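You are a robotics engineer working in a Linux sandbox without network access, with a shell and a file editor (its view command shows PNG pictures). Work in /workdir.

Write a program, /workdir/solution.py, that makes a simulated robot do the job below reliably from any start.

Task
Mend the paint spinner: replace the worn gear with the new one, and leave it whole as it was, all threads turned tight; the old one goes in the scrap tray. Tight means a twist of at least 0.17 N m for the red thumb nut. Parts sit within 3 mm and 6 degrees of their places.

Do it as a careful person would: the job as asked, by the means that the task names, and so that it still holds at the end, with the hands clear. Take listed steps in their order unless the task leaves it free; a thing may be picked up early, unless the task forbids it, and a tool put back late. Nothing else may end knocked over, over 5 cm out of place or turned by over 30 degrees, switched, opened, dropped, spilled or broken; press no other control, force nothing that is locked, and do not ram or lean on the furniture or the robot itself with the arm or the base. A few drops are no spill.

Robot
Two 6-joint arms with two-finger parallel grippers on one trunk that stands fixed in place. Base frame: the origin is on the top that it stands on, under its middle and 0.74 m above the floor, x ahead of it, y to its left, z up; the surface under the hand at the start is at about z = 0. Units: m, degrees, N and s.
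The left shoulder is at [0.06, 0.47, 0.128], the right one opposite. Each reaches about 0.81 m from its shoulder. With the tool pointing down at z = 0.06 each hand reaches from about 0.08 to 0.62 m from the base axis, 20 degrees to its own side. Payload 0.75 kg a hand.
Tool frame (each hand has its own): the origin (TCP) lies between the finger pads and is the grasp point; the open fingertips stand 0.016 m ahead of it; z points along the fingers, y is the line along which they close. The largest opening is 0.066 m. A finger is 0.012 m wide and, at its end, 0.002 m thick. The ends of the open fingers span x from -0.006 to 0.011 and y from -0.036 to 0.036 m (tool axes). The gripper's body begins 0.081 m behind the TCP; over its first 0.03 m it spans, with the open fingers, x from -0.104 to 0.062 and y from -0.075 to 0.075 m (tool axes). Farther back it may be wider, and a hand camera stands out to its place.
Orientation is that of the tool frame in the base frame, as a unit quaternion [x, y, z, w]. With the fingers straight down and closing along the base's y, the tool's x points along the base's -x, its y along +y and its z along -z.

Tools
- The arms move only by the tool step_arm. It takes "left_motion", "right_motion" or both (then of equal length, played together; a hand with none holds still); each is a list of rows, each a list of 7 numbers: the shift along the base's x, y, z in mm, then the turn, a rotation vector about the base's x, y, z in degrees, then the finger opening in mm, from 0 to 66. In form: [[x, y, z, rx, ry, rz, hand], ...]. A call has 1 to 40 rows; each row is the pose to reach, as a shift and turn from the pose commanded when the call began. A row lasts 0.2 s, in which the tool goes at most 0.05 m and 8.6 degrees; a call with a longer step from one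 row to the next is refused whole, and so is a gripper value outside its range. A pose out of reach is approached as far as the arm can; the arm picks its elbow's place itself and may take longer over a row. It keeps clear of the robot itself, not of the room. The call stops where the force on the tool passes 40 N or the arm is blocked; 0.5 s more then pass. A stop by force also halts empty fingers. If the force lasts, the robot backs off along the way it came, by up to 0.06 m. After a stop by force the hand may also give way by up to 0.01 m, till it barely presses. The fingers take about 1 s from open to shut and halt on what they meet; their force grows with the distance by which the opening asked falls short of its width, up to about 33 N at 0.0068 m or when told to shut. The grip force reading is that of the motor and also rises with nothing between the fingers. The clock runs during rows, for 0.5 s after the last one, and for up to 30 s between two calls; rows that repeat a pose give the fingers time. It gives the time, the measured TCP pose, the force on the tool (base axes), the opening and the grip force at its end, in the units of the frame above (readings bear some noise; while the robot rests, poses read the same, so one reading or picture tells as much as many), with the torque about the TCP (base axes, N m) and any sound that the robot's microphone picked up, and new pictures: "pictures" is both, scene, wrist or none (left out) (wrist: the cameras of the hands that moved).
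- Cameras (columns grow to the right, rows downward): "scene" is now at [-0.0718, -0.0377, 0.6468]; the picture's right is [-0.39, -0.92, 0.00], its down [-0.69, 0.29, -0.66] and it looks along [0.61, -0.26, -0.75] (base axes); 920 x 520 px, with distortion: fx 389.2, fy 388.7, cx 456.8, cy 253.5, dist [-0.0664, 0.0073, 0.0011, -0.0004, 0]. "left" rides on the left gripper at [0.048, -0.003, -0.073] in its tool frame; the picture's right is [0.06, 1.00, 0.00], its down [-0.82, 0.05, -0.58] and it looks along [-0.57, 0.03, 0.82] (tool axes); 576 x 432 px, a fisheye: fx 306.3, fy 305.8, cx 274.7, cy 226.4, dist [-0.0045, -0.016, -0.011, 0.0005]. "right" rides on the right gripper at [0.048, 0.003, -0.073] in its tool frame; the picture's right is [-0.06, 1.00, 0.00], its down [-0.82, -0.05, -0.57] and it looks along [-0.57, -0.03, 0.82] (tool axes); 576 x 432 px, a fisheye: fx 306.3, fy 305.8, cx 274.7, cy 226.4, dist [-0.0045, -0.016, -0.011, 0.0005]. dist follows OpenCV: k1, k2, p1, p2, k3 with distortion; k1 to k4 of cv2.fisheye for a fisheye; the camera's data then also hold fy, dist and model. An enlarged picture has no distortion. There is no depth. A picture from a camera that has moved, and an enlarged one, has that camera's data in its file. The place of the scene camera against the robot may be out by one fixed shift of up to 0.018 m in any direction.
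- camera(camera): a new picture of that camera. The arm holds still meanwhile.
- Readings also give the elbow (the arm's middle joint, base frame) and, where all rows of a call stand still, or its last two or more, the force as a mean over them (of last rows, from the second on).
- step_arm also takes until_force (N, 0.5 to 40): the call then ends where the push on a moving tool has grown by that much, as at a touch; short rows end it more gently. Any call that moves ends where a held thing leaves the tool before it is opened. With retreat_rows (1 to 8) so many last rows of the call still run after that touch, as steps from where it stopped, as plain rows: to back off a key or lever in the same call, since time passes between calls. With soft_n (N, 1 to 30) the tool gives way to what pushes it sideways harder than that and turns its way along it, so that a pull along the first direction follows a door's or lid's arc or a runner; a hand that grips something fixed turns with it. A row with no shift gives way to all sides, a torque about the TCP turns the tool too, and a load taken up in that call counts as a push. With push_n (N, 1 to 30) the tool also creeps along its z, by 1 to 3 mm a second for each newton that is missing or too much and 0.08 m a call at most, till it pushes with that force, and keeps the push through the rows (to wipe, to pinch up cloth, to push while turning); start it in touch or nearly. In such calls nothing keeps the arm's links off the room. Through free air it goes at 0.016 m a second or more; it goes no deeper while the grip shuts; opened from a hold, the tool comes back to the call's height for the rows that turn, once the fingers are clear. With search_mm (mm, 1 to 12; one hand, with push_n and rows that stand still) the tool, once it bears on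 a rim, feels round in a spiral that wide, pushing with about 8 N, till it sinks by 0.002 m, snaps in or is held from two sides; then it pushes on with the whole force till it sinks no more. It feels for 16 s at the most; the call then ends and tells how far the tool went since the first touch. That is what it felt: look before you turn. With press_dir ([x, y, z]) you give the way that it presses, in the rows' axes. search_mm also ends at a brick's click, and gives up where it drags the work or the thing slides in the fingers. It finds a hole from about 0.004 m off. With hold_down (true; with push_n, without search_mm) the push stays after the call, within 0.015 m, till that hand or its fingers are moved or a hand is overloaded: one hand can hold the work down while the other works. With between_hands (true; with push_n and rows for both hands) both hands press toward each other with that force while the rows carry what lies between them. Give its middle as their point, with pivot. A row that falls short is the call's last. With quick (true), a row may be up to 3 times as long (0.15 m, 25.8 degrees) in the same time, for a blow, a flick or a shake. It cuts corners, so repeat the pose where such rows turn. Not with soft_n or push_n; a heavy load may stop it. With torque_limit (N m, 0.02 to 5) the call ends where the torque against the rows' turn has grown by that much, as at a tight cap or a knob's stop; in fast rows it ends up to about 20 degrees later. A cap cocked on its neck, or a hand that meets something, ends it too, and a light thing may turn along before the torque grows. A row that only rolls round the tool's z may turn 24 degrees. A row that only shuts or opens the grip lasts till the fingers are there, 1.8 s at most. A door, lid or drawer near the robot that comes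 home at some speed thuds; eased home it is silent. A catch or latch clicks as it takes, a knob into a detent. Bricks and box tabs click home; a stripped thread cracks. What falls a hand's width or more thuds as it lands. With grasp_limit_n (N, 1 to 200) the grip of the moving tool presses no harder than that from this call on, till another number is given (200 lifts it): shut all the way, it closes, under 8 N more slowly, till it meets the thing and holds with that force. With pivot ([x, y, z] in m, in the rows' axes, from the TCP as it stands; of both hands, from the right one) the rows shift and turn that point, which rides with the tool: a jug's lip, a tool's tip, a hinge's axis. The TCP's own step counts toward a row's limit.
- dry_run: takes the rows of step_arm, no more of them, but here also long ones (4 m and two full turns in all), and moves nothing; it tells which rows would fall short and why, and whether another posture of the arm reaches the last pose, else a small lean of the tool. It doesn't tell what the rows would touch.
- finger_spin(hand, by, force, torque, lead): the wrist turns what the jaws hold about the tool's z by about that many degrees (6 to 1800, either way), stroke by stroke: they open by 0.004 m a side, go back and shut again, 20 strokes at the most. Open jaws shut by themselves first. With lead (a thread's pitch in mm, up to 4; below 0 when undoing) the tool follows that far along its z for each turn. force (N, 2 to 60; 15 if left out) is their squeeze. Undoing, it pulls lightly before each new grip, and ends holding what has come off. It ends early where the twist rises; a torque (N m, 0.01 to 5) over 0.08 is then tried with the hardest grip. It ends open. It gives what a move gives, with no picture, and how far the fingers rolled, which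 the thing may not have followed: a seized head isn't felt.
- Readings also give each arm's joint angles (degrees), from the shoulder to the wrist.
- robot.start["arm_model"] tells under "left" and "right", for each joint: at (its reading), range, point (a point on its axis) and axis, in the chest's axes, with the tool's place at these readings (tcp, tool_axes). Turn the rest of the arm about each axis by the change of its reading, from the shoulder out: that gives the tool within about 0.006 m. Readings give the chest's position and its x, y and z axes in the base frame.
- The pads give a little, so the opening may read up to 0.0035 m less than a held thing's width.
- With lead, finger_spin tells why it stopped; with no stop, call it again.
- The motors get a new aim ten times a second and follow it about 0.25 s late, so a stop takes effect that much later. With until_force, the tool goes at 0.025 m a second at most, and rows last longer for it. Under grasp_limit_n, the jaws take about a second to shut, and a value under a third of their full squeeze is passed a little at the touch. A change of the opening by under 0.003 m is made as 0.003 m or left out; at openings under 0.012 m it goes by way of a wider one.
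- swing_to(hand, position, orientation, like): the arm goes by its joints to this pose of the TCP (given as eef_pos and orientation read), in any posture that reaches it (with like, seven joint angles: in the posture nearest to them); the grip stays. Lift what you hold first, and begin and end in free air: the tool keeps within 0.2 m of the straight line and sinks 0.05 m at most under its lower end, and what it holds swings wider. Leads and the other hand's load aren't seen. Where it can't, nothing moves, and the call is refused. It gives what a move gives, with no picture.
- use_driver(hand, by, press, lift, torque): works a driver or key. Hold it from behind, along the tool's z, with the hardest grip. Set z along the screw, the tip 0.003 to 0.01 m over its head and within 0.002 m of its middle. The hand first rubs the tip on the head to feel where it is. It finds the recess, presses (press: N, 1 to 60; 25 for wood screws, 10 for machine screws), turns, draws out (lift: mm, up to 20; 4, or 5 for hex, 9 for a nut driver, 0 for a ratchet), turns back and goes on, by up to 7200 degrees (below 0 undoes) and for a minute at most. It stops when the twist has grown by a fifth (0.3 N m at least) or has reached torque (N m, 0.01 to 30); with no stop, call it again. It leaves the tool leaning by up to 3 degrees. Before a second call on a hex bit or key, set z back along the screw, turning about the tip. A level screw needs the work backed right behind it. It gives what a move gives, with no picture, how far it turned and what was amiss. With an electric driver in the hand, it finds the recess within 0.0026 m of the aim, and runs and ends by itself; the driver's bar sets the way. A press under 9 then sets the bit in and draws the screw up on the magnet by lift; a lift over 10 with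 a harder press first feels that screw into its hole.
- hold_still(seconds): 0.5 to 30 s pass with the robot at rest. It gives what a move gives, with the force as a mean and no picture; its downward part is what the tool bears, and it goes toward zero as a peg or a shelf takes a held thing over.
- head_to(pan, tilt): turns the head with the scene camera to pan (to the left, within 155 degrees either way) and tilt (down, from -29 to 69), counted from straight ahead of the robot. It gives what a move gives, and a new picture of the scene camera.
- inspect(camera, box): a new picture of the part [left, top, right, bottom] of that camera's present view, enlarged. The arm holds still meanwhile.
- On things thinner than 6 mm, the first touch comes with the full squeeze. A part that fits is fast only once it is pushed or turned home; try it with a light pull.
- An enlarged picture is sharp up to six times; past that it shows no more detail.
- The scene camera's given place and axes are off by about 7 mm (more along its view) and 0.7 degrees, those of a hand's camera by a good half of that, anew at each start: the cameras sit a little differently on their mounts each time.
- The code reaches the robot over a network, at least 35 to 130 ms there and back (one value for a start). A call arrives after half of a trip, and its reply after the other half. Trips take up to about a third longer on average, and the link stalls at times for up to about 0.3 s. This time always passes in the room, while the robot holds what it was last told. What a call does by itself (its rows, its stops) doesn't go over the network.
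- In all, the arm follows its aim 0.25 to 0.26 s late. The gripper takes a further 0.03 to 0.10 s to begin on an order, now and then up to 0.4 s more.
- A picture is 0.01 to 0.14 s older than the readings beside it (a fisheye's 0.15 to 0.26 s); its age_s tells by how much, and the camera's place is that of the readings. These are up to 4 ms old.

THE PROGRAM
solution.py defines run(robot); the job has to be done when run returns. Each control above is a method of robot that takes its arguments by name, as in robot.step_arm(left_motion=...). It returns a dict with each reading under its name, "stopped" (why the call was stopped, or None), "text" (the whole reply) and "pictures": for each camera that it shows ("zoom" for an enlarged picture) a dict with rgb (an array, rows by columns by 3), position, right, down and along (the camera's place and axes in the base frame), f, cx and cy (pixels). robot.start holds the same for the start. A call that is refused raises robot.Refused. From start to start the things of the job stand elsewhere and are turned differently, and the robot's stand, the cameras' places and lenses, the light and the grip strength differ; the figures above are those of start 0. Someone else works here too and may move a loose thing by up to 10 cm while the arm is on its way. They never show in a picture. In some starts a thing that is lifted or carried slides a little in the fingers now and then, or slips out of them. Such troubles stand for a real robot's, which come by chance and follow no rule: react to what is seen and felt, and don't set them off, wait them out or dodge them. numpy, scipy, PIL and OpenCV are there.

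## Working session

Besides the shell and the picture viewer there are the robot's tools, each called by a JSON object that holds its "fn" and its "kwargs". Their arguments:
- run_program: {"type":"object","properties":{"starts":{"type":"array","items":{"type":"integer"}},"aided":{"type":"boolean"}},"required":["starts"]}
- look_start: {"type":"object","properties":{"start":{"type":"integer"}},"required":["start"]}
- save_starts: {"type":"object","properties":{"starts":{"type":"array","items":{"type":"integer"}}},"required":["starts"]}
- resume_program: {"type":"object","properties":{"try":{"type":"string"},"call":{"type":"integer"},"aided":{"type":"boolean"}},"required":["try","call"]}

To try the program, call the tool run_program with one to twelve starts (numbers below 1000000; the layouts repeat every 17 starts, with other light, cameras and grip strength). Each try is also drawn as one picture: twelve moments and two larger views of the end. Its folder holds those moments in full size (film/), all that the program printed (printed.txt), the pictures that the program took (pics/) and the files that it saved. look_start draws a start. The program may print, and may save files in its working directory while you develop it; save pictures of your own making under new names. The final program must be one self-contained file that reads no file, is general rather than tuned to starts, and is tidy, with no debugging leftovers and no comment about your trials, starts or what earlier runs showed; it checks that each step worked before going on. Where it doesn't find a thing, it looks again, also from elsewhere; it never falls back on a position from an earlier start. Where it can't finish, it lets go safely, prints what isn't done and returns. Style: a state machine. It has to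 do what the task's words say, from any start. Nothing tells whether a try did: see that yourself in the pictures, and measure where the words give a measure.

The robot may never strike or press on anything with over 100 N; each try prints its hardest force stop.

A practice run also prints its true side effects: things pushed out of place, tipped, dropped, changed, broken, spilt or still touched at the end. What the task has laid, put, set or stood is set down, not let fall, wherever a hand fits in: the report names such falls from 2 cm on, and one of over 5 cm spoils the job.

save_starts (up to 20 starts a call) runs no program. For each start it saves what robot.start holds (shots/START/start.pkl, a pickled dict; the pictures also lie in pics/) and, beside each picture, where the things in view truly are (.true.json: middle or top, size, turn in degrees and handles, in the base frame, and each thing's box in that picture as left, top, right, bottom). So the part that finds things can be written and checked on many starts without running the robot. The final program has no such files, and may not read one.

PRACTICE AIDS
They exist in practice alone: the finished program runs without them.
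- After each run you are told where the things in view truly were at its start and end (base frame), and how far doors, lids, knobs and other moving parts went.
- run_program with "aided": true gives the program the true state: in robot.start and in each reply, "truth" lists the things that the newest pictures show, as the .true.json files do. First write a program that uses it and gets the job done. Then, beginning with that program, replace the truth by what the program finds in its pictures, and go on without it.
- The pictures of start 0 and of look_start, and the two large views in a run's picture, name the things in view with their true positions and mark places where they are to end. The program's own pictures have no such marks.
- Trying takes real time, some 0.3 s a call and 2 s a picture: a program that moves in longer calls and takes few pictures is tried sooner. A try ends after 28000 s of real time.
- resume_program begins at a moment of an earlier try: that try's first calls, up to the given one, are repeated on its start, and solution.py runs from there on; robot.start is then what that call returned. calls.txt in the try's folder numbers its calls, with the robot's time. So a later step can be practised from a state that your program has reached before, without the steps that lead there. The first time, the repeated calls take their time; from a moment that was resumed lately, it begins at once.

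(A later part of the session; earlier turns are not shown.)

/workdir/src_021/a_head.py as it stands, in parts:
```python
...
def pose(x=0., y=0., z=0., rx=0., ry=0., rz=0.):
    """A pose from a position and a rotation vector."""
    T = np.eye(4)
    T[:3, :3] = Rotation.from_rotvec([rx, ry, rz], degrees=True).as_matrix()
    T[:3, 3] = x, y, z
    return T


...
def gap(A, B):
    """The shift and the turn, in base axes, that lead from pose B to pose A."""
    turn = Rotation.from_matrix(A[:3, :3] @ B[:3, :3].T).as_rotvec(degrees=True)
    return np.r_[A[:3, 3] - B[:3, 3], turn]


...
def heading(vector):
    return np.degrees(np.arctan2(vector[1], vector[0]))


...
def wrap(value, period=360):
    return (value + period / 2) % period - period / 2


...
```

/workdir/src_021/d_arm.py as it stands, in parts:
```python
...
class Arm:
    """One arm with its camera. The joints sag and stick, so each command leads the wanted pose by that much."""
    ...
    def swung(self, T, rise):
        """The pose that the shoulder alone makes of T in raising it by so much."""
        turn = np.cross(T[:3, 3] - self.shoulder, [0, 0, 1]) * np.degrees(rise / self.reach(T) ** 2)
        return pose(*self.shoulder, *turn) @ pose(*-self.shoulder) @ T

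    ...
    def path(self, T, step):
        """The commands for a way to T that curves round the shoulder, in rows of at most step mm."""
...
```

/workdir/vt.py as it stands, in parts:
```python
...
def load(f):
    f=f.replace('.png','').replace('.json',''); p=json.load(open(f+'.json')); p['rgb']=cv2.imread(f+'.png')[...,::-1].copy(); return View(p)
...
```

```bash
cd /workdir && grep -E "see spinner|^[A-Z]|STATE" runs/021_start25/printed.txt | cut -c1-150 | head -70; echo; for s in 18 19 20 21 23 24 25 26 27 28 29 30; do echo $s $(grep "see spinner" runs/021_start$s/printed.txt | awk '{print $6}' | tr '\n' ' '); done
```

```text
[0 0s] STATE SURVEY red nut real 0
[3 5s] STATE CALIBRATE red nut real 21
[21 38s] STATE DRAW_NEAR red nut real 132
[23 42s] STATE UNSCREW red nut real 145
[80 142s] STATE PICK red nut real 624
[95 162s] STATE PARK red nut real 685
[106 174s] STATE PICK platter real 717
[121 198s] STATE PARK platter real 790
[134 213s] STATE PICK bridge real 854
[136 217s]   see spinner m 0.52 [310.7 -47.6   8.6] tilt [ 0.4 -0.1] yaw -91.0 d [0.  0.  0.2] 3.2s
[151 256s] STATE PARK bridge real 1013
[163 272s] STATE PICK black gear real 1079
[165 274s]   see spinner m 0.70 [310.6 -47.6   8.1] tilt [-0.  -0.2] yaw -90.9 d [-0.2 -0.  -0.5] 3.0s
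[177 298s] STATE PARK black gear real 1171
[188 310s] STATE PICK worn gear real 1235
[190 312s]   see spinner m 0.67 [310.8 -47.6   8.1] tilt [-0.  -0.1] yaw -90.8 d [0.3 0.  0.1] 2.6s
[204 339s] STATE SCRAP worn gear real 1343
[218 353s] STATE PICK new gear real 1419
[220 356s]   see spinner m 0.66 [311.1 -47.3   8.7] tilt [-0.1 -0.2] yaw -90.8 d [0.2 0.3 0.6] 2.4s
PICK: the new gear is not where it should be
[225 366s] STATE RECOVER new gear real 1465
[229 372s] STATE PICK new gear real 1480
[231 375s]   see spinner m 0.70 [310.7 -47.9   8.3] tilt [-0.1 -0.1] yaw -90.9 d [-0.4 -0.6 -0.4] 2.4s
[245 403s] STATE FIT new gear real 1577
[248 406s]   see spinner m 0.63 [310.9 -47.5   8.2] tilt [ 0.  -0.2] yaw -90.9 d [ 0.2  0.4 -0.1] 2.0s
[251 412s]   see spinner m 0.51 [311.  -47.4   8.4] tilt [ 0.1 -0.1] yaw -91.6 d [0.2 0.1 0.2] 1.9s
FIT: the spinner is not where it should be
[251 412s] STATE RECOVER new gear real 1616
[253 418s] STATE FIT new gear real 1632
[255 419s]   see spinner m 0.71 [310.6 -47.8   8.2] tilt [ 0.  -0.4] yaw -90.9 d [-0.3 -0.4 -0. ] 0.7s
[258 422s]   see spinner m 0.63 [310.7 -47.5   8.1] tilt [ 0.  -0.2] yaw -90.9 d [ 0.1  0.3 -0.1] 2.1s
[261 428s]   see spinner m 0.54 [310.8 -47.4   8.2] tilt [-0.1 -0. ] yaw -91.9 d [0.1 0.1 0.1] 2.2s
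[267 443s]   see spinner m 0.53 [310.9 -47.4   8.2] tilt [ 0.1 -0.2] yaw -90.9 d [ 0.1  0.  -0.1] 2.1s
[272 454s]   see spinner m 0.57 [310.8 -47.6   8.3] tilt [ 0.  -0.3] yaw -90.8 d [-0.1 -0.2  0.1] 2.0s
[276 463s]   see spinner m 0.53 [310.9 -47.4   8. ] tilt [-0.1 -0. ] yaw -91.8 d [ 0.1  0.2 -0.2] 1.8s
[279 468s]   see spinner m 0.57 [311.  -47.5   8.3] tilt [ 0.  -0.2] yaw -90.9 d [ 0.  -0.1  0.2] 1.8s
[284 479s]   see spinner m 0.53 [310.7 -47.4   8.1] tilt [ 0.1 -0.1] yaw -91.2 d [-0.3  0.1 -0.1] 1.8s
[293 491s]   see spinner m 0.73 [310.8 -47.6   7.3] tilt [-0.1 -0.2] yaw -90.9 d [ 0.1 -0.1 -0.8] 0.2s
[294 491s] STATE PICK black gear real 1965
[296 493s]   see spinner m 0.67 [310.4 -47.7   8.2] tilt [-0.  -0.1] yaw -90.9 d [-0.3 -0.1  0.9] 2.5s
[309 516s] STATE FIT black gear real 2055
[312 519s]   see spinner m 0.75 [310.8 -47.5   8.3] tilt [ 0.1 -0.4] yaw -90.9 d [0.3 0.2 0. ] 0.2s
[315 522s]   see spinner m 0.71 [310.8 -47.7   8.3] tilt [ 0.1 -0.2] yaw -90.9 d [-0.  -0.2 -0. ] 0.3s
[321 535s]   see spinner m 0.75 [310.6 -47.5   8.2] tilt [ 0.1 -0.2] yaw -90.9 d [-0.1  0.2 -0.1] 0.3s
[333 549s]   see spinner m 0.74 [310.7 -47.7   8. ] tilt [-0.  -0.2] yaw -90.9 d [ 0.1 -0.2 -0.2] 0.3s
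[334 549s] STATE PICK bridge real 2257
[336 551s]   see spinner m 0.71 [309.7 -48.3   8.2] tilt [0.1 0.1] yaw -90.9 d [-1.  -0.6  0.1] 1.6s
[349 572s] STATE FIT bridge real 2334
[352 577s]   see spinner m 0.77 [310.6 -47.5   8. ] tilt [ 0.1 -0.6] yaw -90.9 d [ 0.9  0.8 -0.1] 0.2s
[355 581s]   see spinner m 0.78 [310.7 -47.6   8.2] tilt [-0.  -0.8] yaw -91.1 d [ 0.1 -0.   0.2] 0.2s
[361 594s]   see spinner m 0.78 [310.8 -47.5   8.4] tilt [ 0.  -0.9] yaw -91.1 d [0.1 0.1 0.2] 0.3s
[371 605s]   see spinner m 0.67 [310.9 -47.7   8.2] tilt [-0.  -0.2] yaw -91.0 d [ 0.2 -0.3 -0.2] 2.6s
[372 605s] STATE PICK platter real 2516
[374 610s]   see spinner m 0.51 [310.7 -47.6   8. ] tilt [-0.1 -0.2] yaw -90.9 d [-0.2  0.2 -0.2] 3.0s
[378 624s]   see spinner m 0.48 [310.7 -47.9   8.5] tilt [-0.1 -0.2] yaw -90.9 d [-2.8 -0.2  0.3] 3.0s
[382 631s]   see spinner m 0.50 [310.8 -48.1   8.1] tilt [-0.1 -0.2] yaw -90.9 d [-0.2 -0.3 -0.1] 3.0s
[386 644s]   see spinner m 0.49 [310.5 -48.    8.1] tilt [-0.1 -0.1] yaw -90.9 d [-0.4 -0.3 -0.1] 3.0s
[390 654s]   see spinner m 0.48 [309.9 -49.1   8.1] tilt [0. 0.] yaw -90.9 d [ 1.5 -1.3 -0.1] 3.0s
PICK: the spinner is nowhere to be seen
[390 654s] STATE RECOVER platter real 2658
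[393 660s] STATE PICK platter real 2673
[395 661s]   see spinner m 0.47 [310.7 -47.6   8.2] tilt [-0.1 -0.3] yaw -90.9 d [-0.2  0.1 -0. ] 3.0s
[399 674s]   see spinner m 0.50 [311.3 -48.1   8.1] tilt [-0.3 -0.1] yaw -90.9 d [-2.1 -0.3 -0.1] 3.0s
[403 682s]   see spinner m 0.49 [309.7 -48.8   8.3] tilt [ 0. -0.] yaw -90.9 d [-1.2 -1.1  0.1] 3.0s
[407 695s]   see spinner m 0.48 [310.7 -47.8   8.3] tilt [-0.1 -0.3] yaw -90.9 d [-0.2 -0.1  0.1] 2.7s
[411 704s]   see spinner m 0.49 [310.3 -48.3   8.7] tilt [-0. -0.] yaw -90.8 d [ 1.9 -0.5  0.5] 2.9s
[413 709s]   see spinner m 0.20 [ 227.7 -135.2   -2.7] tilt [-0.8  0.5] yaw 68.2 d [ -3.2 -25.  -10.9] 3.0s
PICK: the spinner is nowhere to be seen
[413 709s] STATE RECOVER platter real 2845
[416 714s] STATE PICK platter real 2858

18 0.64 0.67 0.66 0.70 0.68 0.65 0.62 0.69 0.67 0.80 0.76 0.77 0.78 0.80 0.70 0.80 0.79 0.78 0.73 0.53
19 0.69 0.75 0.78 0.78 0.76 0.62 0.67 0.72 0.76 0.81 0.80 0.79 0.73 0.80 0.80 0.81 0.82 0.71 0.57 0.57
20 0.62 0.70 0.71 0.71 0.67 0.61 0.68 0.67 0.78 0.76 0.75 0.76 0.70 0.82 0.76 0.77 0.70 0.53
21 0.71 0.73 0.72 0.73 0.71 0.66 0.64 0.71 0.74 0.83 0.79 0.77 0.80 0.70 0.82 0.80 0.73 0.57
23 0.71 0.79 0.79 0.79 0.78 0.73 0.73 0.73 0.78 0.80 0.78 0.78 0.77 0.77 0.77 0.80 0.77 0.78 0.81 0.81 0.70 0.63
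24 0.57 0.76 0.77 0.78 0.75 0.70 0.70 0.74 0.75 0.75 0.75 0.77 0.78 0.84 0.76 0.76 0.68 0.64
25 0.52 0.70 0.67 0.66 0.70 0.63 0.51 0.71 0.63 0.54 0.53 0.57 0.53 0.57 0.53 0.73 0.67 0.75 0.71 0.75 0.74 0.71 0.77 0.78 0.78 0.67 0.51 0.48 0.50 0.49 0.48 0.47 0.50 0.49 0.48 0.49 0.20 0.50 0.49 0.53
26 0.54 0.77 0.75 0.74 0.75 0.73 0.64 0.73 0.73 0.66 0.65 0.68 0.74 0.77 0.73 0.74 0.75 0.73 0.77 0.76 0.75 0.76 0.67 0.62
27 0.63 0.72 0.72 0.67 0.69 0.62 0.59 0.70 0.70 0.79 0.76 0.78 0.71 0.85 0.81 0.70 0.59
28 0.60 0.78 0.79 0.78 0.78 0.75 0.73 0.75 0.77 0.76 0.78 0.71 0.72 0.76 0.80 0.75 0.72 0.72 0.76 0.77 0.80 0.71 0.66 0.61
29 0.67 0.80 0.77 0.80 0.81 0.81 0.79 0.81 0.79 0.79 0.79 0.80 0.82 0.79 0.83 0.81 0.82 0.87 0.79 0.84 0.87 0.72 0.61
30 0.71 0.74 0.78 0.76 0.75 0.67 0.69 0.67 0.66 0.66 0.71 0.77 0.80 0.80 0.79 0.78 0.77 0.82 0.80 0.84 0.84 0.71 0.61
```

```bash
cd /workdir && for t in platter bridge black worn new red scrap; do echo "== $t"; for s in 18 19 20 21 23 24 25 26 27 28 29 30; do grep "see $t" runs/021_start$s/printed.txt | grep -o ' m [0-9.]*' | awk '{print $2}' | sort -n | awk -v s=$s '$1>0.33{a[n++]=$1} END{printf "%s:%s/%s/%s  ", s, a[0], a[1], a[int(n/2)]}'; done; echo; done; echo false; grep -h " see " runs/021_start*/printed.txt | grep -E " m 0\.[0-4]" | awk '{print $4, $5, $6, $7}' | sort | uniq -c | sort -k2 | head -60
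```

```text
== platter
18:0.73/0.74/0.92  19:0.93/0.97/1.00  20:0.73/0.73/0.89  21:0.96/0.97/0.99  23:0.98/0.99/1.00  24:0.87/0.96/1.00  25:0.63/0.63/0.83  26:0.95/0.96/1.00  27:0.97/0.98/0.99  28:0.98/0.98/1.00  29:0.96/0.99/1.00  30:0.98/0.98/1.00  
== bridge
18:0.64/0.66/0.77  19:0.69/0.70/0.92  20:0.56/0.57/0.88  21:0.77/0.77/0.91  23:0.74/0.75/0.84  24:0.69/0.70/0.93  25:0.54/0.55/0.79  26:0.66/0.67/0.89  27:0.76/0.77/0.90  28:0.80/0.81/0.89  29:0.68/0.71/0.87  30:0.76/0.78/0.92  
== black
18:0.69/0.70/0.79  19:0.75/0.76/0.89  20:0.70/0.72/0.81  21:0.72/0.73/0.82  23:0.73/0.73/0.88  24:0.74/0.74/0.85  25:0.70/0.70/0.77  26:0.72/0.72/0.87  27:0.73/0.74/0.81  28:0.72/0.74/0.88  29:0.69/0.70/0.87  30:0.73/0.75/0.86  
== worn
18:0.74/0.77/0.78  19:0.75/0.76/0.78  20:0.72/0.72/0.85  21:0.76/0.76/0.79  23:0.77/0.77/0.84  24:0.77/0.78/0.78  25:0.68/0.78/0.84  26:0.77/0.77/0.79  27:0.74/0.78/0.83  28:0.77/0.78/0.84  29:0.76/0.80/0.86  30:0.72/0.76/0.84  
== new
18:0.89/0.90/0.95  19:0.86/0.89/0.92  20:0.89/0.90/0.93  21:0.89/0.89/0.92  23:0.82/0.87/0.92  24:0.90/0.92/0.93  25:0.87/0.88/0.90  26:0.90/0.93/0.96  27:0.85/0.86/0.91  28:0.87/0.89/0.93  29:0.89/0.90/0.92  30:0.89/0.90/0.92  
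== red
18:0.66/0.68/0.91  19:0.74/0.75/0.89  20:0.69/0.70/0.88  21:0.64/0.66/0.89  23:0.70/0.70/0.90  24:0.69/0.70/0.91  25:0.70/0.71/0.89  26:0.70/0.71/0.90  27:0.73/0.74/0.90  28:0.75/0.76/0.91  29:0.71/0.77/0.91  30:0.70/0.73/0.90  
== scrap
18:0.82/0.84/0.84  19:0.83/0.90/0.90  20:0.81/0.84/0.84  21:0.84/0.89/0.89  23:0.84/0.84/0.84  24:0.84/0.84/0.84  25:0.82/0.82/0.82  26:0.83/0.86/0.86  27:0.88/0.90/0.90  28:0.83/0.84/0.84  29:0.85/0.88/0.88  30:0.84/0.86/0.86  
false
      1 bridge m 0.16 [
      1 bridge m 0.19 [
      1 new gear m 0.14
      1 new gear m 0.15
      1 new gear m 0.16
      1 new gear m 0.17
      1 new gear m 0.19
      1 new gear m 0.23
      1 platter m 0.10 [
      1 platter m 0.11 [
      1 platter m 0.17 [
      1 platter m 0.17 [563.
      1 platter m 0.18 [269.
      1 platter m 0.18 [395.9
      1 platter m 0.18 [406.3
      1 platter m 0.18 [560.9
      1 platter m 0.18 [564.5
      1 platter m 0.19 [398.3
      1 platter m 0.19 [406.7
      1 platter m 0.19 [559.1
      1 platter m 0.20 [399.5
      1 platter m 0.20 [401.
      1 platter m 0.21 [518.1
      1 platter m 0.22 [401.5
      1 spinner m 0.20 [
      1 spinner m 0.47 [310.7
      1 spinner m 0.48 [309.9
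      2 spinner m 0.48 [310.7
      1 spinner m 0.49 [309.7
      1 spinner m 0.49 [310.3
      1 spinner m 0.49 [310.5
      1 spinner m 0.49 [310.9
```

```bash
cd /workdir && grep -B12 -A14 "does not sit right" runs/021_start28/printed.txt | cut -c1-170; echo; grep -B36 -A3 "does not come to rest" runs/021_start23/printed.txt | cut -c1-170
```

```text
[283 395s]   hold [ 2.6  0.1 20.9] tilt [-0.4  0.1] yaw -0.9
[284 396s]     press [271.7  -3.8  96.9] e [ 0.11 -0.23  2.37  0.25 -0.08  0.22] w 19.0 F [6.1, 13.5, 0.9]
[285 397s]     press [271.6  -3.5  88.8] e [ 0.02  0.02  1.89  0.07 -0.04 -0.26] w 19.0 F [0.9, 0.1, 2.9]
[286 398s]     press [271.6  -3.5  80.3] e [-0.04 -0.03  1.51  0.01  0.04 -0.19] w 19.0 F [0.5, 1.6, 2.7]
[287 399s]     press [271.5  -3.7  71.8] e [-0.09 -0.19  1.5  -0.    0.03 -0.27] w 19.0 F [1.0, 0.7, 2.4]
[288 401s]     press [271.7  -3.5  63. ] e [ 0.06 -0.06  1.2  -0.01  0.01 -0.36] w 19.0 F [0.4, 0.9, 2.1]
[289 402s]     press [271.5  -3.7  54.8] e [-0.16 -0.23  1.74  0.29 -0.09 -0.46] w 19.0 F [-0.1, -0.2, 2.9]
[290 403s]     press [271.6  -3.3  51.8] e [-0.03  0.13  5.33  0.44 -0.14 -0.5 ] w 19.0 F [1.4, 2.2, 9.0]
[292 405s]     grip [271.8  -3.5  52. ] e [ 0.2 -0.2  0.2  0.  -0.   0. ] w 41.2 F [4.4, 6.7, -1.8] q7 2.5 tw 0.02
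[293 407s]     move [271.1  -3.6 136.6] e [-0.46 -0.32  3.28  0.16  0.18 -0.04] w 41.2 F [-1.5, -2.4, -2.0]
[294 407s]   see spinner m 0.76 [269.1  -8.2   6.3] tilt [0.2 0.3] yaw -115.6 d [-1.3 -2.5 -0. ] 0.3s
[295 407s]   see black gear m 0.78 [270.6  -5.3  30.7] tilt [-0.1 -0.2] yaw -116.1 d [1.4 2.8 0.1] 0.6s
FIT: the black gear does not sit right
[295 407s] STATE RECOVER black gear real 1746
[297 410s]     grip [270.   -5.2 137.7] e [-0.97 -1.12  1.21 -0.16  0.25  0.1 ] w 63.1 F [0.1, 0.2, -1.5] q7 2.4 tw -0.00
[298 411s] STATE PICK black gear real 1754
[299 412s]     move [270.1  -6.6 135.8] e [-0.51 -1.21  2.48 -0.06  0.12 -0.03] w 63.1 F [-1.1, -2.1, -1.2]
[300 412s]   see spinner m 0.80 [270.4  -5.2   6.4] tilt [ 0.  -0.2] yaw -115.6 d [1.3 3.1 0.1] 0.2s
[301 413s]     move [271.6  -3.4 137.8] e [ 0.15  0.01  4.47  0.36 -0.09 -0.05] w 63.1 F [0.9, 4.0, 0.6]
[302 413s]   see black gear m 0.79 [270.1  -5.7  30.4] tilt [ 0.  -0.2] yaw -116.1 d [-0.2 -0.5 -0.3] 0.2s
[303 415s]     move [271.2  -4.3 137.7] e [-0.06 -0.53  4.33  0.1  -0.02  0.03] w 40.2 F [-1.9, -3.0, -1.5]
[304 418s]     settle [271.4  -2.4  68. ] e [-0.69 -0.58  0.6  -0.16 -0.02  0.12] w 40.2 F [-0.4, -1.1, -2.6]
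[305 418s]   see black gear m 0.72 [270.1  -5.9  30.8] tilt [0.  0.1] yaw -116.1 d [-0.1 -0.2  0.4] 0.3s
[306 420s]     press [271.   -2.5  56.7] e [-0.37  0.87  2.43  0.36 -0.18  0.08] w 40.2 F [-1.1, -2.4, 1.4]
[307 421s]     press [270.7  -3.4  52.3] e [-0.46  0.43  1.42  0.18 -0.13  0.06] w 40.2 F [-3.8, -7.6, 0.7]
[309 423s]     grip [271.7  -3.9  52.5] e [ 1.   -0.49  0.27 -0.1  -0.06 -0.09] w 19.0 F [0.0, -2.9, 0.2] q7 1.7 tw 0.08
[310 428s]     move [270.9  -4.2 138.2] e [ 0.26 -0.81  4.87  0.43 -0.06 -0.05] w 19.0 F [0.2, 0.1, -0.2]

[383 579s]     press [129.1  -9.2  21.4] e [ 0.21  0.92  0.95  0.33 -0.1  -0.01] w 45.8 F [-0.8, -5.9, 2.7]
[384 580s]     press [129.4  -8.7  20.2] e [ 0.58  1.89  1.77  0.57 -0.14 -0.01] w 45.8 F [-0.8, -1.7, 1.7]
[386 583s]     grip [129.4  -7.5  20.5] e [-0.    1.2   0.32  0.41  0.05  0.  ] w 23.1 F [0.6, 4.2, -1.4] q7 -0.0 tw 0.02
[387 586s]     move [129.1  -8.3 135.4] e [-0.36  0.37  0.66  0.4  -0.02 -0.06] w 23.1 F [0.0, 1.5, -1.0]
[388 586s]   see red nut m 0.88 [128.1 -11.  115.3] tilt [-0.1  0.3] yaw -88.8 d [-0.6  0.4  0.1] 0.3s
[388 586s]   hold [ 2.9  0.6 20. ] tilt [0.7 0. ] yaw 0.2
[388 586s] STATE FIT red nut real 2434
[389 589s]     move [277.2  -7.9 135.8] e [-0.53 -0.52  1.11  0.03  0.29 -0.34] w 23.1 F [-5.2, -9.4, -4.1]
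[390 589s]   see red nut m 0.92 [278.1  -9.9 115.6] tilt [ 0.4 -0.1] yaw -56.9 d [ 0.   0.6 -0.1] 0.3s
[390 589s]   hold [ 2.5  0.2 20.2] tilt [0.5 0. ] yaw 0.1
[391 589s]   see platter m 1.00 [278.6  -9.7  58.3] tilt [-0. -0.] yaw -56.7 d [ 0.1 -0.1  0.2] 0.1s
[392 592s]     settle [276.7  -6.8 117.7] e [-0.91  0.72 -0.4   0.21  0.03 -0.02] w 23.1 F [-0.3, 0.4, -1.6]
[393 592s]   see red nut m 0.95 [277.4  -8.2  97.6] tilt [-0.4 -1.1] yaw -56.9 d [-0.5  0.3  0.1] 0.3s
[393 592s]   hold [ 2.   0.5 20.1] tilt [ 0.4 -0. ] yaw 0.2
[394 592s]   see platter m 1.00 [278.4  -9.6  58.1] tilt [-0. -0.] yaw -56.7 d [-0.2  0.1 -0.2] 0.1s
[395 596s]     settle [278.6  -7.6 120.4] e [0.68 0.03 2.62 0.11 0.   0.11] w 23.1 F [1.3, 3.5, 0.3]
[396 599s]     settle [278.6  -6.1 119.8] e [ 0.68  1.53  2.04  0.57 -0.11 -0.3 ] w 23.1 F [3.8, 6.8, 1.2]
[397 602s]     settle [278.9  -7.3 118.8] e [ 0.98  0.34  1.03  0.16 -0.15  0.11] w 23.1 F [2.3, 3.6, 0.9]
[398 605s]     settle [277.2  -7.9 116.1] e [-0.73 -0.25 -1.69 -0.04 -0.04  0.12] w 23.1 F [2.9, 4.9, -1.0]
[399 608s]     settle [277.2  -8.8 117.3] e [-0.73 -1.16 -0.5  -0.24  0.07 -0.14] w 23.1 F [-2.8, -4.1, -2.3]
[400 611s]     settle [280.1  -7.6 118.3] e [ 2.18  0.02  0.52  0.11  0.   -0.15] w 23.1 F [3.2, 3.1, 0.9]
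[401 614s]     settle [276.3  -7.7 116. ] e [-1.63 -0.05 -1.8  -0.24  0.07  0.11] w 23.1 F [-0.7, 0.0, -0.7]
[402 617s]     settle [277.7  -7.9 118.3] e [-0.22 -0.26  0.5  -0.09  0.11  0.11] w 23.1 F [-2.3, -3.5, -1.6]
[403 617s]   see red nut m 0.94 [278.5  -9.4  98.2] tilt [-0.3 -0.7] yaw -56.4 d [ 0.2 -0.   0. ] 0.2s
[403 617s]   hold [ 2.1  0.4 20.1] tilt [0.4 0. ] yaw 0.0
[404 617s]   see platter m 1.00 [278.5  -9.6  58.3] tilt [-0. -0.] yaw -56.7 d [0.1 0.  0.3] 0.1s
[405 621s]     settle [278.5  -6.6 119.1] e [ 0.62  1.02  1.09  0.17 -0.1  -0.21] w 23.1 F [-0.2, 0.6, -0.8]
[406 624s]     settle [277.1  -7.3 116.4] e [-0.78  0.33 -1.62 -0.03  0.01  0.11] w 23.1 F [0.2, 1.0, -1.1]
[407 627s]     settle [276.9  -7.6 116.1] e [-0.98  0.03 -1.93 -0.13  0.06  0.11] w 23.1 F [1.1, 4.9, -0.6]
[408 630s]     settle [279.3  -8.2 118.2] e [ 1.43 -0.6   0.18  0.12  0.05  0.1 ] w 23.1 F [1.4, 1.6, -1.3]
[409 633s]     settle [277.5  -6.5 119.4] e [-0.38  1.13  1.39  0.02 -0.15 -0.16] w 23.1 F [2.5, 4.1, 0.8]
[410 636s]     settle [277.3  -6.9 117.7] e [-0.58  0.73 -0.32 -0.03  0.01 -0.05] w 23.1 F [4.3, 10.5, 1.9]
[411 636s]   see red nut m 0.95 [277.9  -8.6  97.6] tilt [-0.4 -1. ] yaw -56.5 d [-0.3 -0.1 -0. ] 0.3s
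[411 636s]   hold [ 2.   0.7 20.1] tilt [ 0.2 -0.1] yaw -0.2
[412 636s]   see platter m 1.00 [278.3  -9.6  58.2] tilt [-0.1  0. ] yaw -56.7 d [-0.2 -0.  -0.2] 0.1s
[413 640s]     settle [278.7  -9.4 117.3] e [ 0.74 -2.   -0.58 -0.06  0.01  0.05] w 23.1 F [-2.0, -3.0, -2.6]
FIT: the hand does not come to rest on its mark
[413 640s] STATE RECOVER red nut real 2626
[414 642s]     move [279.   -8.5 137. ] e [ 1.05 -1.1   2.27 -0.06  0.    0.06] w 23.1 F [-0.1, -0.8, -1.0]
[415 642s] STATE FIT red nut real 2637
```

```bash
cd /workdir && grep -B30 -A3 "does not come to rest" runs/021_start30/printed.txt | cut -c1-170; echo; grep -B14 -A3 "missed its pin" runs/021_start21/printed.txt | cut -c1-170; echo;  grep -B18 -A3 "missed its pin" runs/021_start26/printed.txt | cut -c1-170
```

```text
[418 598s]   hold [-2.8 -0.3 19.1] tilt [-0.7  0. ] yaw -0.3
[419 598s]   see platter m 1.00 [359.5 -75.7  58.6] tilt [0.1 0.1] yaw -103.1 d [-1.5 -1.5  0.5] 0.1s
[420 601s]     settle [357.7 -77.7 114.7] e [-1.16  0.11 -2.59  0.07  0.05  0.03] w 22.3 F [3.4, 5.7, 0.1]
[421 601s]   see red nut m 0.90 [358.7 -75.3  95.9] tilt [-0.5 -0.7] yaw -103.1 d [-0.  -0.2  0.2] 0.3s
[421 601s]   hold [-2.6 -0.3 18.9] tilt [-0.8 -0. ] yaw -0.2
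[422 601s]   see platter m 1.00 [359.4 -75.6  58.7] tilt [0. 0.] yaw -103.1 d [-0.1  0.1  0.1] 0.2s
[423 605s]     settle [357.9 -79.2 116.9] e [-0.88 -1.66 -0.31 -0.37  0.17 -0.04] w 22.3 F [-2.2, -1.8, -3.0]
[424 608s]     settle [359.5 -77.3 120.2] e [ 0.71  0.24  2.98  0.17 -0.14 -0.04] w 22.3 F [-1.4, -0.1, -1.7]
[425 611s]     settle [359.8 -77.9 117.5] e [ 1.01 -0.36  0.29 -0.07 -0.03 -0.04] w 22.3 F [-0.1, -0.8, -0.7]
[426 614s]     settle [357.7 -78.1 116.1] e [-1.08 -0.55 -1.12 -0.2   0.15 -0.03] w 22.3 F [-4.1, -2.5, -2.8]
[427 616s]     settle [359.1 -76.  118.1] e [ 0.31  1.55  0.88  0.33 -0.16 -0.03] w 22.3 F [1.8, 2.3, -1.3]
[428 620s]     settle [359.2 -78.8 115.6] e [ 0.41 -1.27 -1.62 -0.28  0.24  0.04] w 22.3 F [0.9, 0.1, -1.6]
[429 622s]     settle [360.  -77.5 117.6] e [ 1.21  0.04  0.29  0.01 -0.12  0.04] w 22.3 F [3.1, 4.2, -0.1]
[430 625s]     settle [358.  -76.8 116.2] e [-0.78  0.76 -1.02  0.03  0.04  0.04] w 22.3 F [1.3, 1.3, -1.2]
[431 628s]     settle [358.3 -78.4 116.2] e [-0.49 -0.85 -1.02 -0.14  0.06  0.29] w 22.3 F [-0.2, 0.1, -2.5]
[432 631s]     settle [359.2 -78.5 116.8] e [ 0.41 -0.96 -0.41 -0.07 -0.03 -0.03] w 22.3 F [5.2, 4.9, 0.2]
[433 634s]     settle [358.3 -78.3 116.9] e [-0.49 -0.75 -0.32 -0.13  0.06 -0.03] w 22.3 F [-1.8, -3.1, -2.8]
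[434 637s]     settle [359.4 -76.9 118.9] e [ 0.61  0.64  1.68  0.17 -0.14 -0.04] w 22.3 F [-0.1, 0.5, -1.2]
[435 637s]   see red nut m 0.90 [360.2 -74.3  99.8] tilt [-0.7 -0.9] yaw -103.0 d [-0.3  0.2 -0.2] 0.2s
[435 637s]   hold [-2.7 -0.  19.1] tilt [-0.8 -0. ] yaw -0.4
[436 637s]   see platter m 1.00 [359.6 -75.4  58.5] tilt [-0. -0.] yaw -103.1 d [ 0.2  0.2 -0.2] 0.1s
[437 641s]     settle [359.1 -77.3 118.5] e [-0.11  0.29  1.28  0.03  0.05 -0.2 ] w 22.3 F [-2.0, -2.9, -1.6]
[438 641s]   see red nut m 0.88 [360.  -74.8  99.6] tilt [-0.5 -0.6] yaw -103.3 d [ 0.1 -0.1  0.2] 0.2s
[438 641s]   hold [-2.7 -0.2 18.9] tilt [-0.6 -0. ] yaw -0.5
[439 641s]   see platter m 1.00 [359.5 -75.6  58.8] tilt [0.  0.1] yaw -103.1 d [-0.1 -0.1  0.3] 0.1s
[440 644s]     settle [360.2 -75.8 117.6] e [ 1.21  1.85  0.3   0.28 -0.22  0.11] w 22.3 F [5.0, 4.7, 0.7]
[441 647s]     settle [359.  -77.2 116.7] e [ 0.01  0.45 -0.61  0.07  0.05  0.11] w 22.3 F [3.3, 5.9, -0.5]
[442 647s]   see red nut m 0.88 [360.1 -74.3  97.5] tilt [-0.6 -0.9] yaw -103.1 d [ 0.2  0.3 -0.3] 0.3s
[442 647s]   hold [-3.  -0.3 19.3] tilt [-0.8 -0.1] yaw -0.4
[443 647s]   see platter m 1.00 [359.5 -75.5  58.6] tilt [0. 0.] yaw -103.1 d [-0.   0.1 -0.2] 0.1s
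FIT: the hand does not come to rest on its mark
[443 647s] STATE RECOVER red nut real 2684
[444 650s]     move [358.2 -78.5 134.5] e [-0.76 -0.87  0.23  0.14 -0.05  0.02] w 22.3 F [2.0, 3.3, -0.1]
[445 650s] STATE FIT red nut real 2695

[388 542s]   hold [-1.7 -0.2 19.5] tilt [-0.5 -0.6] yaw 0.8
[389 542s]   see platter m 0.99 [319.7 -49.8  58.4] tilt [0. 0.] yaw -89.1 d [ 0.2  0.3 -0.2] 0.1s
[390 546s]     settle [320.2 -50.6 118.4] e [ 0.33  0.48  0.94  0.21 -0.18  0.04] w 22.7 F [0.9, 2.3, -0.1]
[391 546s]   see red nut m 0.94 [320.3 -49.   99.3] tilt [-0.6 -0.9] yaw -89.0 d [-0.2 -0.3  0.4] 0.2s
[391 546s]   hold [-1.4 -0.1 19.1] tilt [-0.4 -0.5] yaw 0.7
[392 546s]   see platter m 0.99 [319.5 -50.   58.7] tilt [ 0. -0.] yaw -89.1 d [-0.2 -0.2  0.3] 0.1s
[393 549s]     settle [319.5 -51.8 114.5] e [-0.3  -0.68 -2.89 -0.04  0.14  0.1 ] w 22.7 F [2.7, 5.6, 0.2]
[394 549s]   see red nut m 0.93 [319.6 -50.2  95.4] tilt [-0.4 -1. ] yaw -89.0 d [ 0.1  0.1 -0. ] 0.2s
[394 549s]   hold [-1.4 -0.2 19.1] tilt [-0.6 -0.6] yaw 0.7
[395 549s]   see platter m 0.97 [319.5 -50.   58.5] tilt [-0.  0.] yaw -89.1 d [-0.   0.  -0.2] 0.1s
[396 551s]     press [318.6 -53.3 108.9] e [-0.9  -1.71  6.68  0.25 -0.04  0.1 ] w 22.7 F [-7.8, -10.9, 7.3]
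[397 552s]     press [319.6 -52.4 108.5] e [ 0.22 -0.61 10.2   0.41 -0.2   0.1 ] w 22.9 F [-7.1, -11.9, 9.4]
[398 552s]   see red nut m 0.93 [319.5 -51.4  88.5] tilt [0.7 0.5] yaw -88.7 d [ 0.  -0.2 -0.8] 0.2s
[398 552s]   hold [-1.3 -0.2 19.9] tilt [-0.5 -0.2] yaw 0.4
FIT: the red nut missed its pin
[398 552s] STATE RECOVER red nut real 2382
[399 555s]     move [319.5 -52.5 134.8] e [ 0.13 -0.72 -0.2  -0.08 -0.04  0.08] w 22.4 F [3.4, 5.9, 0.6]
[400 555s] STATE FIT red nut real 2403

[273 416s]     press [ 376.4 -198.9   32.7] e [ 0.59  0.73  1.67  0.5  -0.3  -0.07] w 35.8 F [0.5, -0.1, 3.1]
[275 419s]     grip [ 375.9 -199.    31.9] e [-0.5  -0.09 -0.8   0.    0.    0.  ] w 14.5 F [2.6, 1.9, -0.6] q7 -0.1 tw 0.08
[276 422s]     move [ 375.2 -197.7  134.9] e [-1.17  1.15 -0.75  0.22  0.04 -0.19] w 14.5 F [-0.5, -0.2, -1.8]
[277 422s]   see new gear m 0.93 [ 372.7 -199.6  112.1] tilt [ 0.1 -0.2] yaw 4.8 d [-1.   0.2  0.2] 0.2s
[277 422s]   hold [ 3.3  0.  22.8] tilt [ 0.2 -0.2] yaw 1.2
[277 422s] STATE FIT new gear real 1706
[278 425s]     move [272.1 -43.2 136.5] e [-3.26  1.61  0.85  0.05  0.08 -0.1 ] w 14.5 F [-1.4, -3.1, -0.7]
[279 425s]   see new gear m 0.94 [273.6 -46.  113.8] tilt [-0.1 -0.2] yaw -79.7 d [1.1 0.2 0.1] 0.3s
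[279 425s]   hold [ 3.2 -1.1 22.7] tilt [ 0.2 -0.4] yaw 1.2
[280 425s]   see spinner m 0.73 [269.3 -13.9   8.9] tilt [ 0.  -0.1] yaw -79.6 d [-0.1  0.1  0. ] 0.2s
[281 429s]     settle [274.3 -43.2  85.6] e [ 0.    0.74  0.55  0.47 -0.33 -0.18] w 14.5 F [1.2, 3.4, 0.1]
[282 429s]   see new gear m 0.94 [275.5 -45.9  62.6] tilt [-0.5 -1.2] yaw -79.7 d [-0.6 -0.4 -0.2] 0.2s
[282 429s]   hold [ 3.5 -0.3 22.9] tilt [ 0.4 -0.1] yaw 1.2
[283 429s]   see spinner m 0.64 [269.2 -13.6   8.6] tilt [ 0.  -0.2] yaw -79.6 d [-0.1  0.3 -0.3] 2.0s
[284 433s]     press [273.2 -44.9  77.1] e [-0.36  0.46  7.19  0.52 -0.38 -0.33] w 14.5 F [-4.7, -9.9, 10.6]
[285 434s]     press [273.1 -44.9  76.3] e [-0.23  0.91 10.39  0.74 -0.3  -0.17] w 14.6 F [-4.5, -8.9, 13.2]
[286 434s]   see new gear m 0.95 [274.1 -48.2  54.4] tilt [0.3 0.9] yaw -79.7 d [0.2 0.1 0.9] 0.2s
[286 434s]   hold [ 3.5 -0.5 21.9] tilt [ 0.7 -0.3] yaw 1.2
FIT: the new gear missed its pin
[286 434s] STATE RECOVER new gear real 1772
[287 439s]     move [273.1 -46.1 137.3] e [-0.28 -0.35  1.58 -0.05 -0.04 -0.14] w 14.5 F [0.9, 0.9, -0.9]
[288 439s] STATE FIT new gear real 1792
```

```bash
cd /workdir && cat > g11.py <<'E'
import pickle,glob,sys,numpy as np,os
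np.set_printoptions(precision=2,suppress=True)
from scipy.spatial.transform import Rotation as R
out=[]
for run in sorted(glob.glob('runs/021_start*')):
    P={}
    for f in sorted(glob.glob(run+'/v*.pkl')):
        n=int(os.path.basename(f)[1:5]); d=pickle.load(open(f,'rb'))[0]; P[n]=(d['pose'],os.path.basename(f))
    for n in P:
        if n+1 in P:
            d=P[n+1][0][:3,3]-P[n][0][:3,3]; out.append(np.linalg.norm(d))
            if np.linalg.norm(d)>.45: print(run,P[n][1],P[n+1][1],d)
print(np.percentile(out,[50,75,90,95,99,100]),len(out))
E
python3 g11.py | tail -50; sed -n 400,406p runs/021_start23/calls.txt | cut -c1-200
```

```text
runs/021_start18 v0076_platter.pkl v0077_red.pkl [0.33 0.3  0.2 ]
runs/021_start21 v0461_platter.pkl v0462_red.pkl [-0.32  0.32 -0.01]
runs/021_start21 v0485_platter.pkl v0486_red.pkl [-0.52  0.12 -0.  ]
runs/021_start23 v0419_red.pkl v0420_platter.pkl [ 0.51  0.42 -0.18]
runs/021_start24 v0418_platter.pkl v0419_red.pkl [ 0.51 -0.3  -0.11]
runs/021_start25 v0050_platter.pkl v0051_red.pkl [0.37 0.26 0.22]
runs/021_start27 v0042_platter.pkl v0043_red.pkl [ 0.01 -0.41 -0.2 ]
[0.1  0.14 0.23 0.37 0.47 0.69] 455
400 611.4 s step_arm
401 614.4 s step_arm
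402 617.4 s step_arm
403 617.5 s inspect
404 617.9 s inspect
405 621.1 s step_arm
406 624.1 s step_arm
```

```bash
cd /workdir && cat vt.py | head -30; cat > g12.py <<'E'
from vt import *
import glob
class D: pass
class Un(pickle.Unpickler):
    def persistent_load(s,p): return p[1]
    def find_class(s,m,n):
        return globals()[n] if n in ('View','Arm') else super().find_class(m,n)
run='runs/021_start23/'
d,a,state,n=Un(open(run+'ck0388.pkl','rb')).load()
arm=Arm.__new__(Arm); arm.__dict__.update(a)
for k in (393,403,411):
    vn=pickle.load(open(run+f'v{k:04d}_red.pkl','rb')); vp=pickle.load(open(run+f'v{k+1:04d}_platter.pkl','rb'))
    p1=vn[0]['pose']@inv(arm.true_mount); p2=vp[0]['pose']@inv(arm.true_mount)
    hold=inv(p1)@vn[-1]; turn=heading(hold[:3,0]); hold=hold@pose(rz=turn-wrap(turn,10))
    T=vp[-1]@pose(z=20)@pose(z=82.1-70.5)@inv(hold)
    print(k,p1[:3,3],p2[:3,3],T[:3,3],gap(T,arm.swung(p2,T[2,3]-p2[2,3])), arm.swung(T,8)[:3,3])
E
python3 g12.py
```

```text
import pickle,json,numpy as np,cv2,time
for f in ('a_head','b_shapes','c_view'): exec(open(f'/workdir/src/{f}.py').read())
np.set_printoptions(precision=2,suppress=True,linewidth=170)
def from_cam(d):
    T=d['T']; p=dict(rgb=d['rgb'],right=T[:3,0],down=T[:3,1],along=T[:3,2],position=T[:3,3]/1000,f=d['fx'],fy=d['fy'],cx=d['cx'],cy=d['cy'])
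    if d['model']!='pinhole': p.update(model=d['model'],dist=d['dist'])
    return View(p)
def load(f):
    f=f.replace('.png','').replace('.json',''); p=json.load(open(f+'.json')); p['rgb']=cv2.imread(f+'.png')[...,::-1].copy(); return View(p)
def draw(v,T,M,k=1.3,col=(0,255,0),im=None):
    if im is None:
        im=v.rgb[...,::-1].copy(); im[v.hidden>0]=im[v.hidden>0]//2+np.uint8([60,0,60])
        im=cv2.resize(im,None,fx=k,fy=k,interpolation=cv2.INTER_CUBIC)
    _,u,n,ok=v.trace(T,M); ok&=v.shows(u)[0]
    for p in u[ok]: cv2.circle(im,tuple(int(x) for x in ((p+.5)*k-.5)*16),16,col,-1,cv2.LINE_AA,4)
    return im
def tile(ims,cols,out='view/s.png',k=1):
    h=max(i.shape[0] for i in ims); w=max(i.shape[1] for i in ims); S=np.zeros((-(-len(ims)//cols)*h,cols*w,3),np.uint8)
    for j,i in enumerate(ims): S[j//cols*h:j//cols*h+i.shape[0],j%cols*w:j%cols*w+i.shape[1]]=i
    cv2.imwrite('/workdir/'+out,cv2.resize(S,None,fx=k,fy=k,interpolation=cv2.INTER_AREA))
def desc(T): return '%s tilt %s yaw %.1f'%(T[:3,3],T[:2,2]*57.3,heading(T[:3,0]))
def bundle(views,Ts,model,g0,gs,prior,reaches):
    g=np.array(g0,float); V=np.zeros((len(views),6)); m=len(g)
    for reach in reaches:
        obs=[]
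        for v,T,x in zip(views,Ts,V):
            M=model(g); _,u,n,ok=v.trace(T@pose(*x),M); ok&=v.shows(u)[0]; obs.append((ok,)+v.edges(T@pose(*x),M,reach))
        def f(x):
            M=model(x[:m]); r=[]
            for k,(v,T,(ok,_,u,n,_,w)) in enumerate(zip(views,Ts,obs)):Traceback (most recent call last):
  File "/workdir/g12.py", line 10, in <module>
    arm=Arm.__new__(Arm); arm.__dict__.update(a)
        ^^^
NameError: name 'Arm' is not defined
```

```bash
cd /workdir && sed -i "s#^import glob#import glob; exec(open('src/d_arm.py').read())#" g12.py && python3 g12.py
```

```text
393 [276.04  -5.96 117.77] [276.04  -5.96 117.77] [277.17  -7.01 109.84] [ 1.22 -0.85 -0.   -0.28 -0.04  0.15] [277.26  -6.81 117.84]
403 [277.19  -7.09 118.42] [277.3   -7.08 118.53] [277.28  -7.   110.15] [ 0.07  0.28 -0.    0.11 -0.17 -0.36] [277.37  -6.8  118.15]
411 [276.51  -6.29 117.87] [276.51  -6.29 117.87] [277.09  -7.   110.03] [ 0.67 -0.51 -0.   -0.22  0.01 -0.21] [277.18  -6.8  118.03]
```

```bash
cd /workdir && cat >> g12.py <<'E'
    print('hold',hold[:3,3],'nut',vn[-1][:3,3],'guess',vn[3][:3,3], d['hold'][:3,3])
print(arm.pose[:3,3], arm.true_mount, arm.mount, arm.offset)
E
python3 g12.py; grep -n "mount" runs/021_start23/printed.txt; sed -n '/^\[38[5-8] /p' runs/021_start23/printed.txt | cut -c1-150; diff <(sed -n '/^class Arm/,/^class State/p' runs/021_start23/solution.py) <(sed -n '/^class Arm/,$p' src/d_arm.py) | head
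```

```text
393 [276.04  -5.96 117.77] [276.04  -5.96 117.77] [277.17  -7.01 109.84] [ 1.22 -0.85 -0.   -0.28 -0.04  0.15] [277.26  -6.81 117.84]
hold [ 3.05  0.43 20.13] nut [277.38  -8.21  97.57] guess [277.9   -8.46  97.49] [ 2.94  0.59 20.05]
403 [277.19  -7.09 118.42] [277.3   -7.08 118.53] [277.28  -7.   110.15] [ 0.07  0.28 -0.    0.11 -0.17 -0.36] [277.37  -6.8  118.15]
hold [ 3.04  0.43 20.19] nut [278.53  -9.44  98.19] guess [278.37  -9.44  98.17] [ 2.94  0.59 20.05]
411 [276.51  -6.29 117.87] [276.51  -6.29 117.87] [277.09  -7.   110.03] [ 0.67 -0.51 -0.   -0.22  0.01 -0.21] [277.18  -6.8  118.03]
hold [ 2.99  0.41 20.22] nut [277.86  -8.55  97.59] guess [278.16  -8.42  97.6 ] [ 2.94  0.59 20.05]
[128.95  -8.08 135.4 ] [[ -0.06  -0.81  -0.58  47.16]
 [  1.    -0.05  -0.03   2.67]
 [ -0.    -0.58   0.81 -67.63]
 [  0.     0.     0.     1.  ]] [[ -0.06  -0.82  -0.57  48.24]
 [  1.    -0.05  -0.03   3.22]
 [  0.    -0.57   0.82 -72.18]
 [  0.     0.     0.     1.  ]] [ 0.    0.    0.   -0.73 -0.95 -0.79]
20:[21 34s]   mount [-1.94 -0.27  3.98 -0.19 -0.68 -0.03] offset [-0.73 -0.95 -0.79] scene [-7.    2.28  0.  ] board [337.  -31.7   0. ] tilt [0. 0.] yaw 1.0
[386 583s]     grip [129.4  -7.5  20.5] e [-0.    1.2   0.32  0.41  0.05  0.  ] w 23.1 F [0.6, 4.2, -1.4] q7 -0.0 tw 0.02
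[387 586s]     move [129.1  -8.3 135.4] e [-0.36  0.37  0.66  0.4  -0.02 -0.06] w 23.1 F [0.0, 1.5, -1.0]
[388 586s]   see red nut m 0.88 [128.1 -11.  115.3] tilt [-0.1  0.3] yaw -88.8 d [-0.6  0.4  0.1] 0.3s
[388 586s]   hold [ 2.9  0.6 20. ] tilt [0.7 0. ] yaw 0.2
[388 586s] STATE FIT red nut real 2434
225,228d224
< 
< # ------------------------------------------------------------------------------------------ job
< 
< class State(Enum):
```

```bash
cd /workdir && ls runs/021_start23/pics | sed -n 1,5p; ls runs/021_start23/pics | wc -l; ls runs/021_start23/pics | grep json | sed -n 100,103p; f=$(ls runs/021_start23/pics/*.json | sed -n 100p); cat $f; cat start0/pics/000_right.json
```

```text
000_left.json
000_left.png
000_right.json
000_right.png
000_scene.json
362
327_zoom.json
337_zoom.json
338_zoom.json
340_zoom.json
{"position": [0.2975, -0.0523, 0.1755], "right": [-0.8912, -0.4522, 0.0356], "down": [-0.3567, 0.747, 0.5611], "along": [-0.2804, 0.4874, -0.827], "f": 692.0, "cx": 287.0, "cy": 434.8, "age_s": 0.19}{"position": [0.2944, -0.3211, 0.3122], "right": [0.0591, 0.9983, -0.0092], "down": [0.8258, -0.0437, 0.5624], "along": [0.5609, -0.0407, -0.8268], "f": 306.3, "cx": 274.7, "cy": 226.4, "fy": 305.8, "dist": [-0.0045, -0.016, -0.011, 0.0005], "model": "fisheye", "age_s": 0.195}
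```

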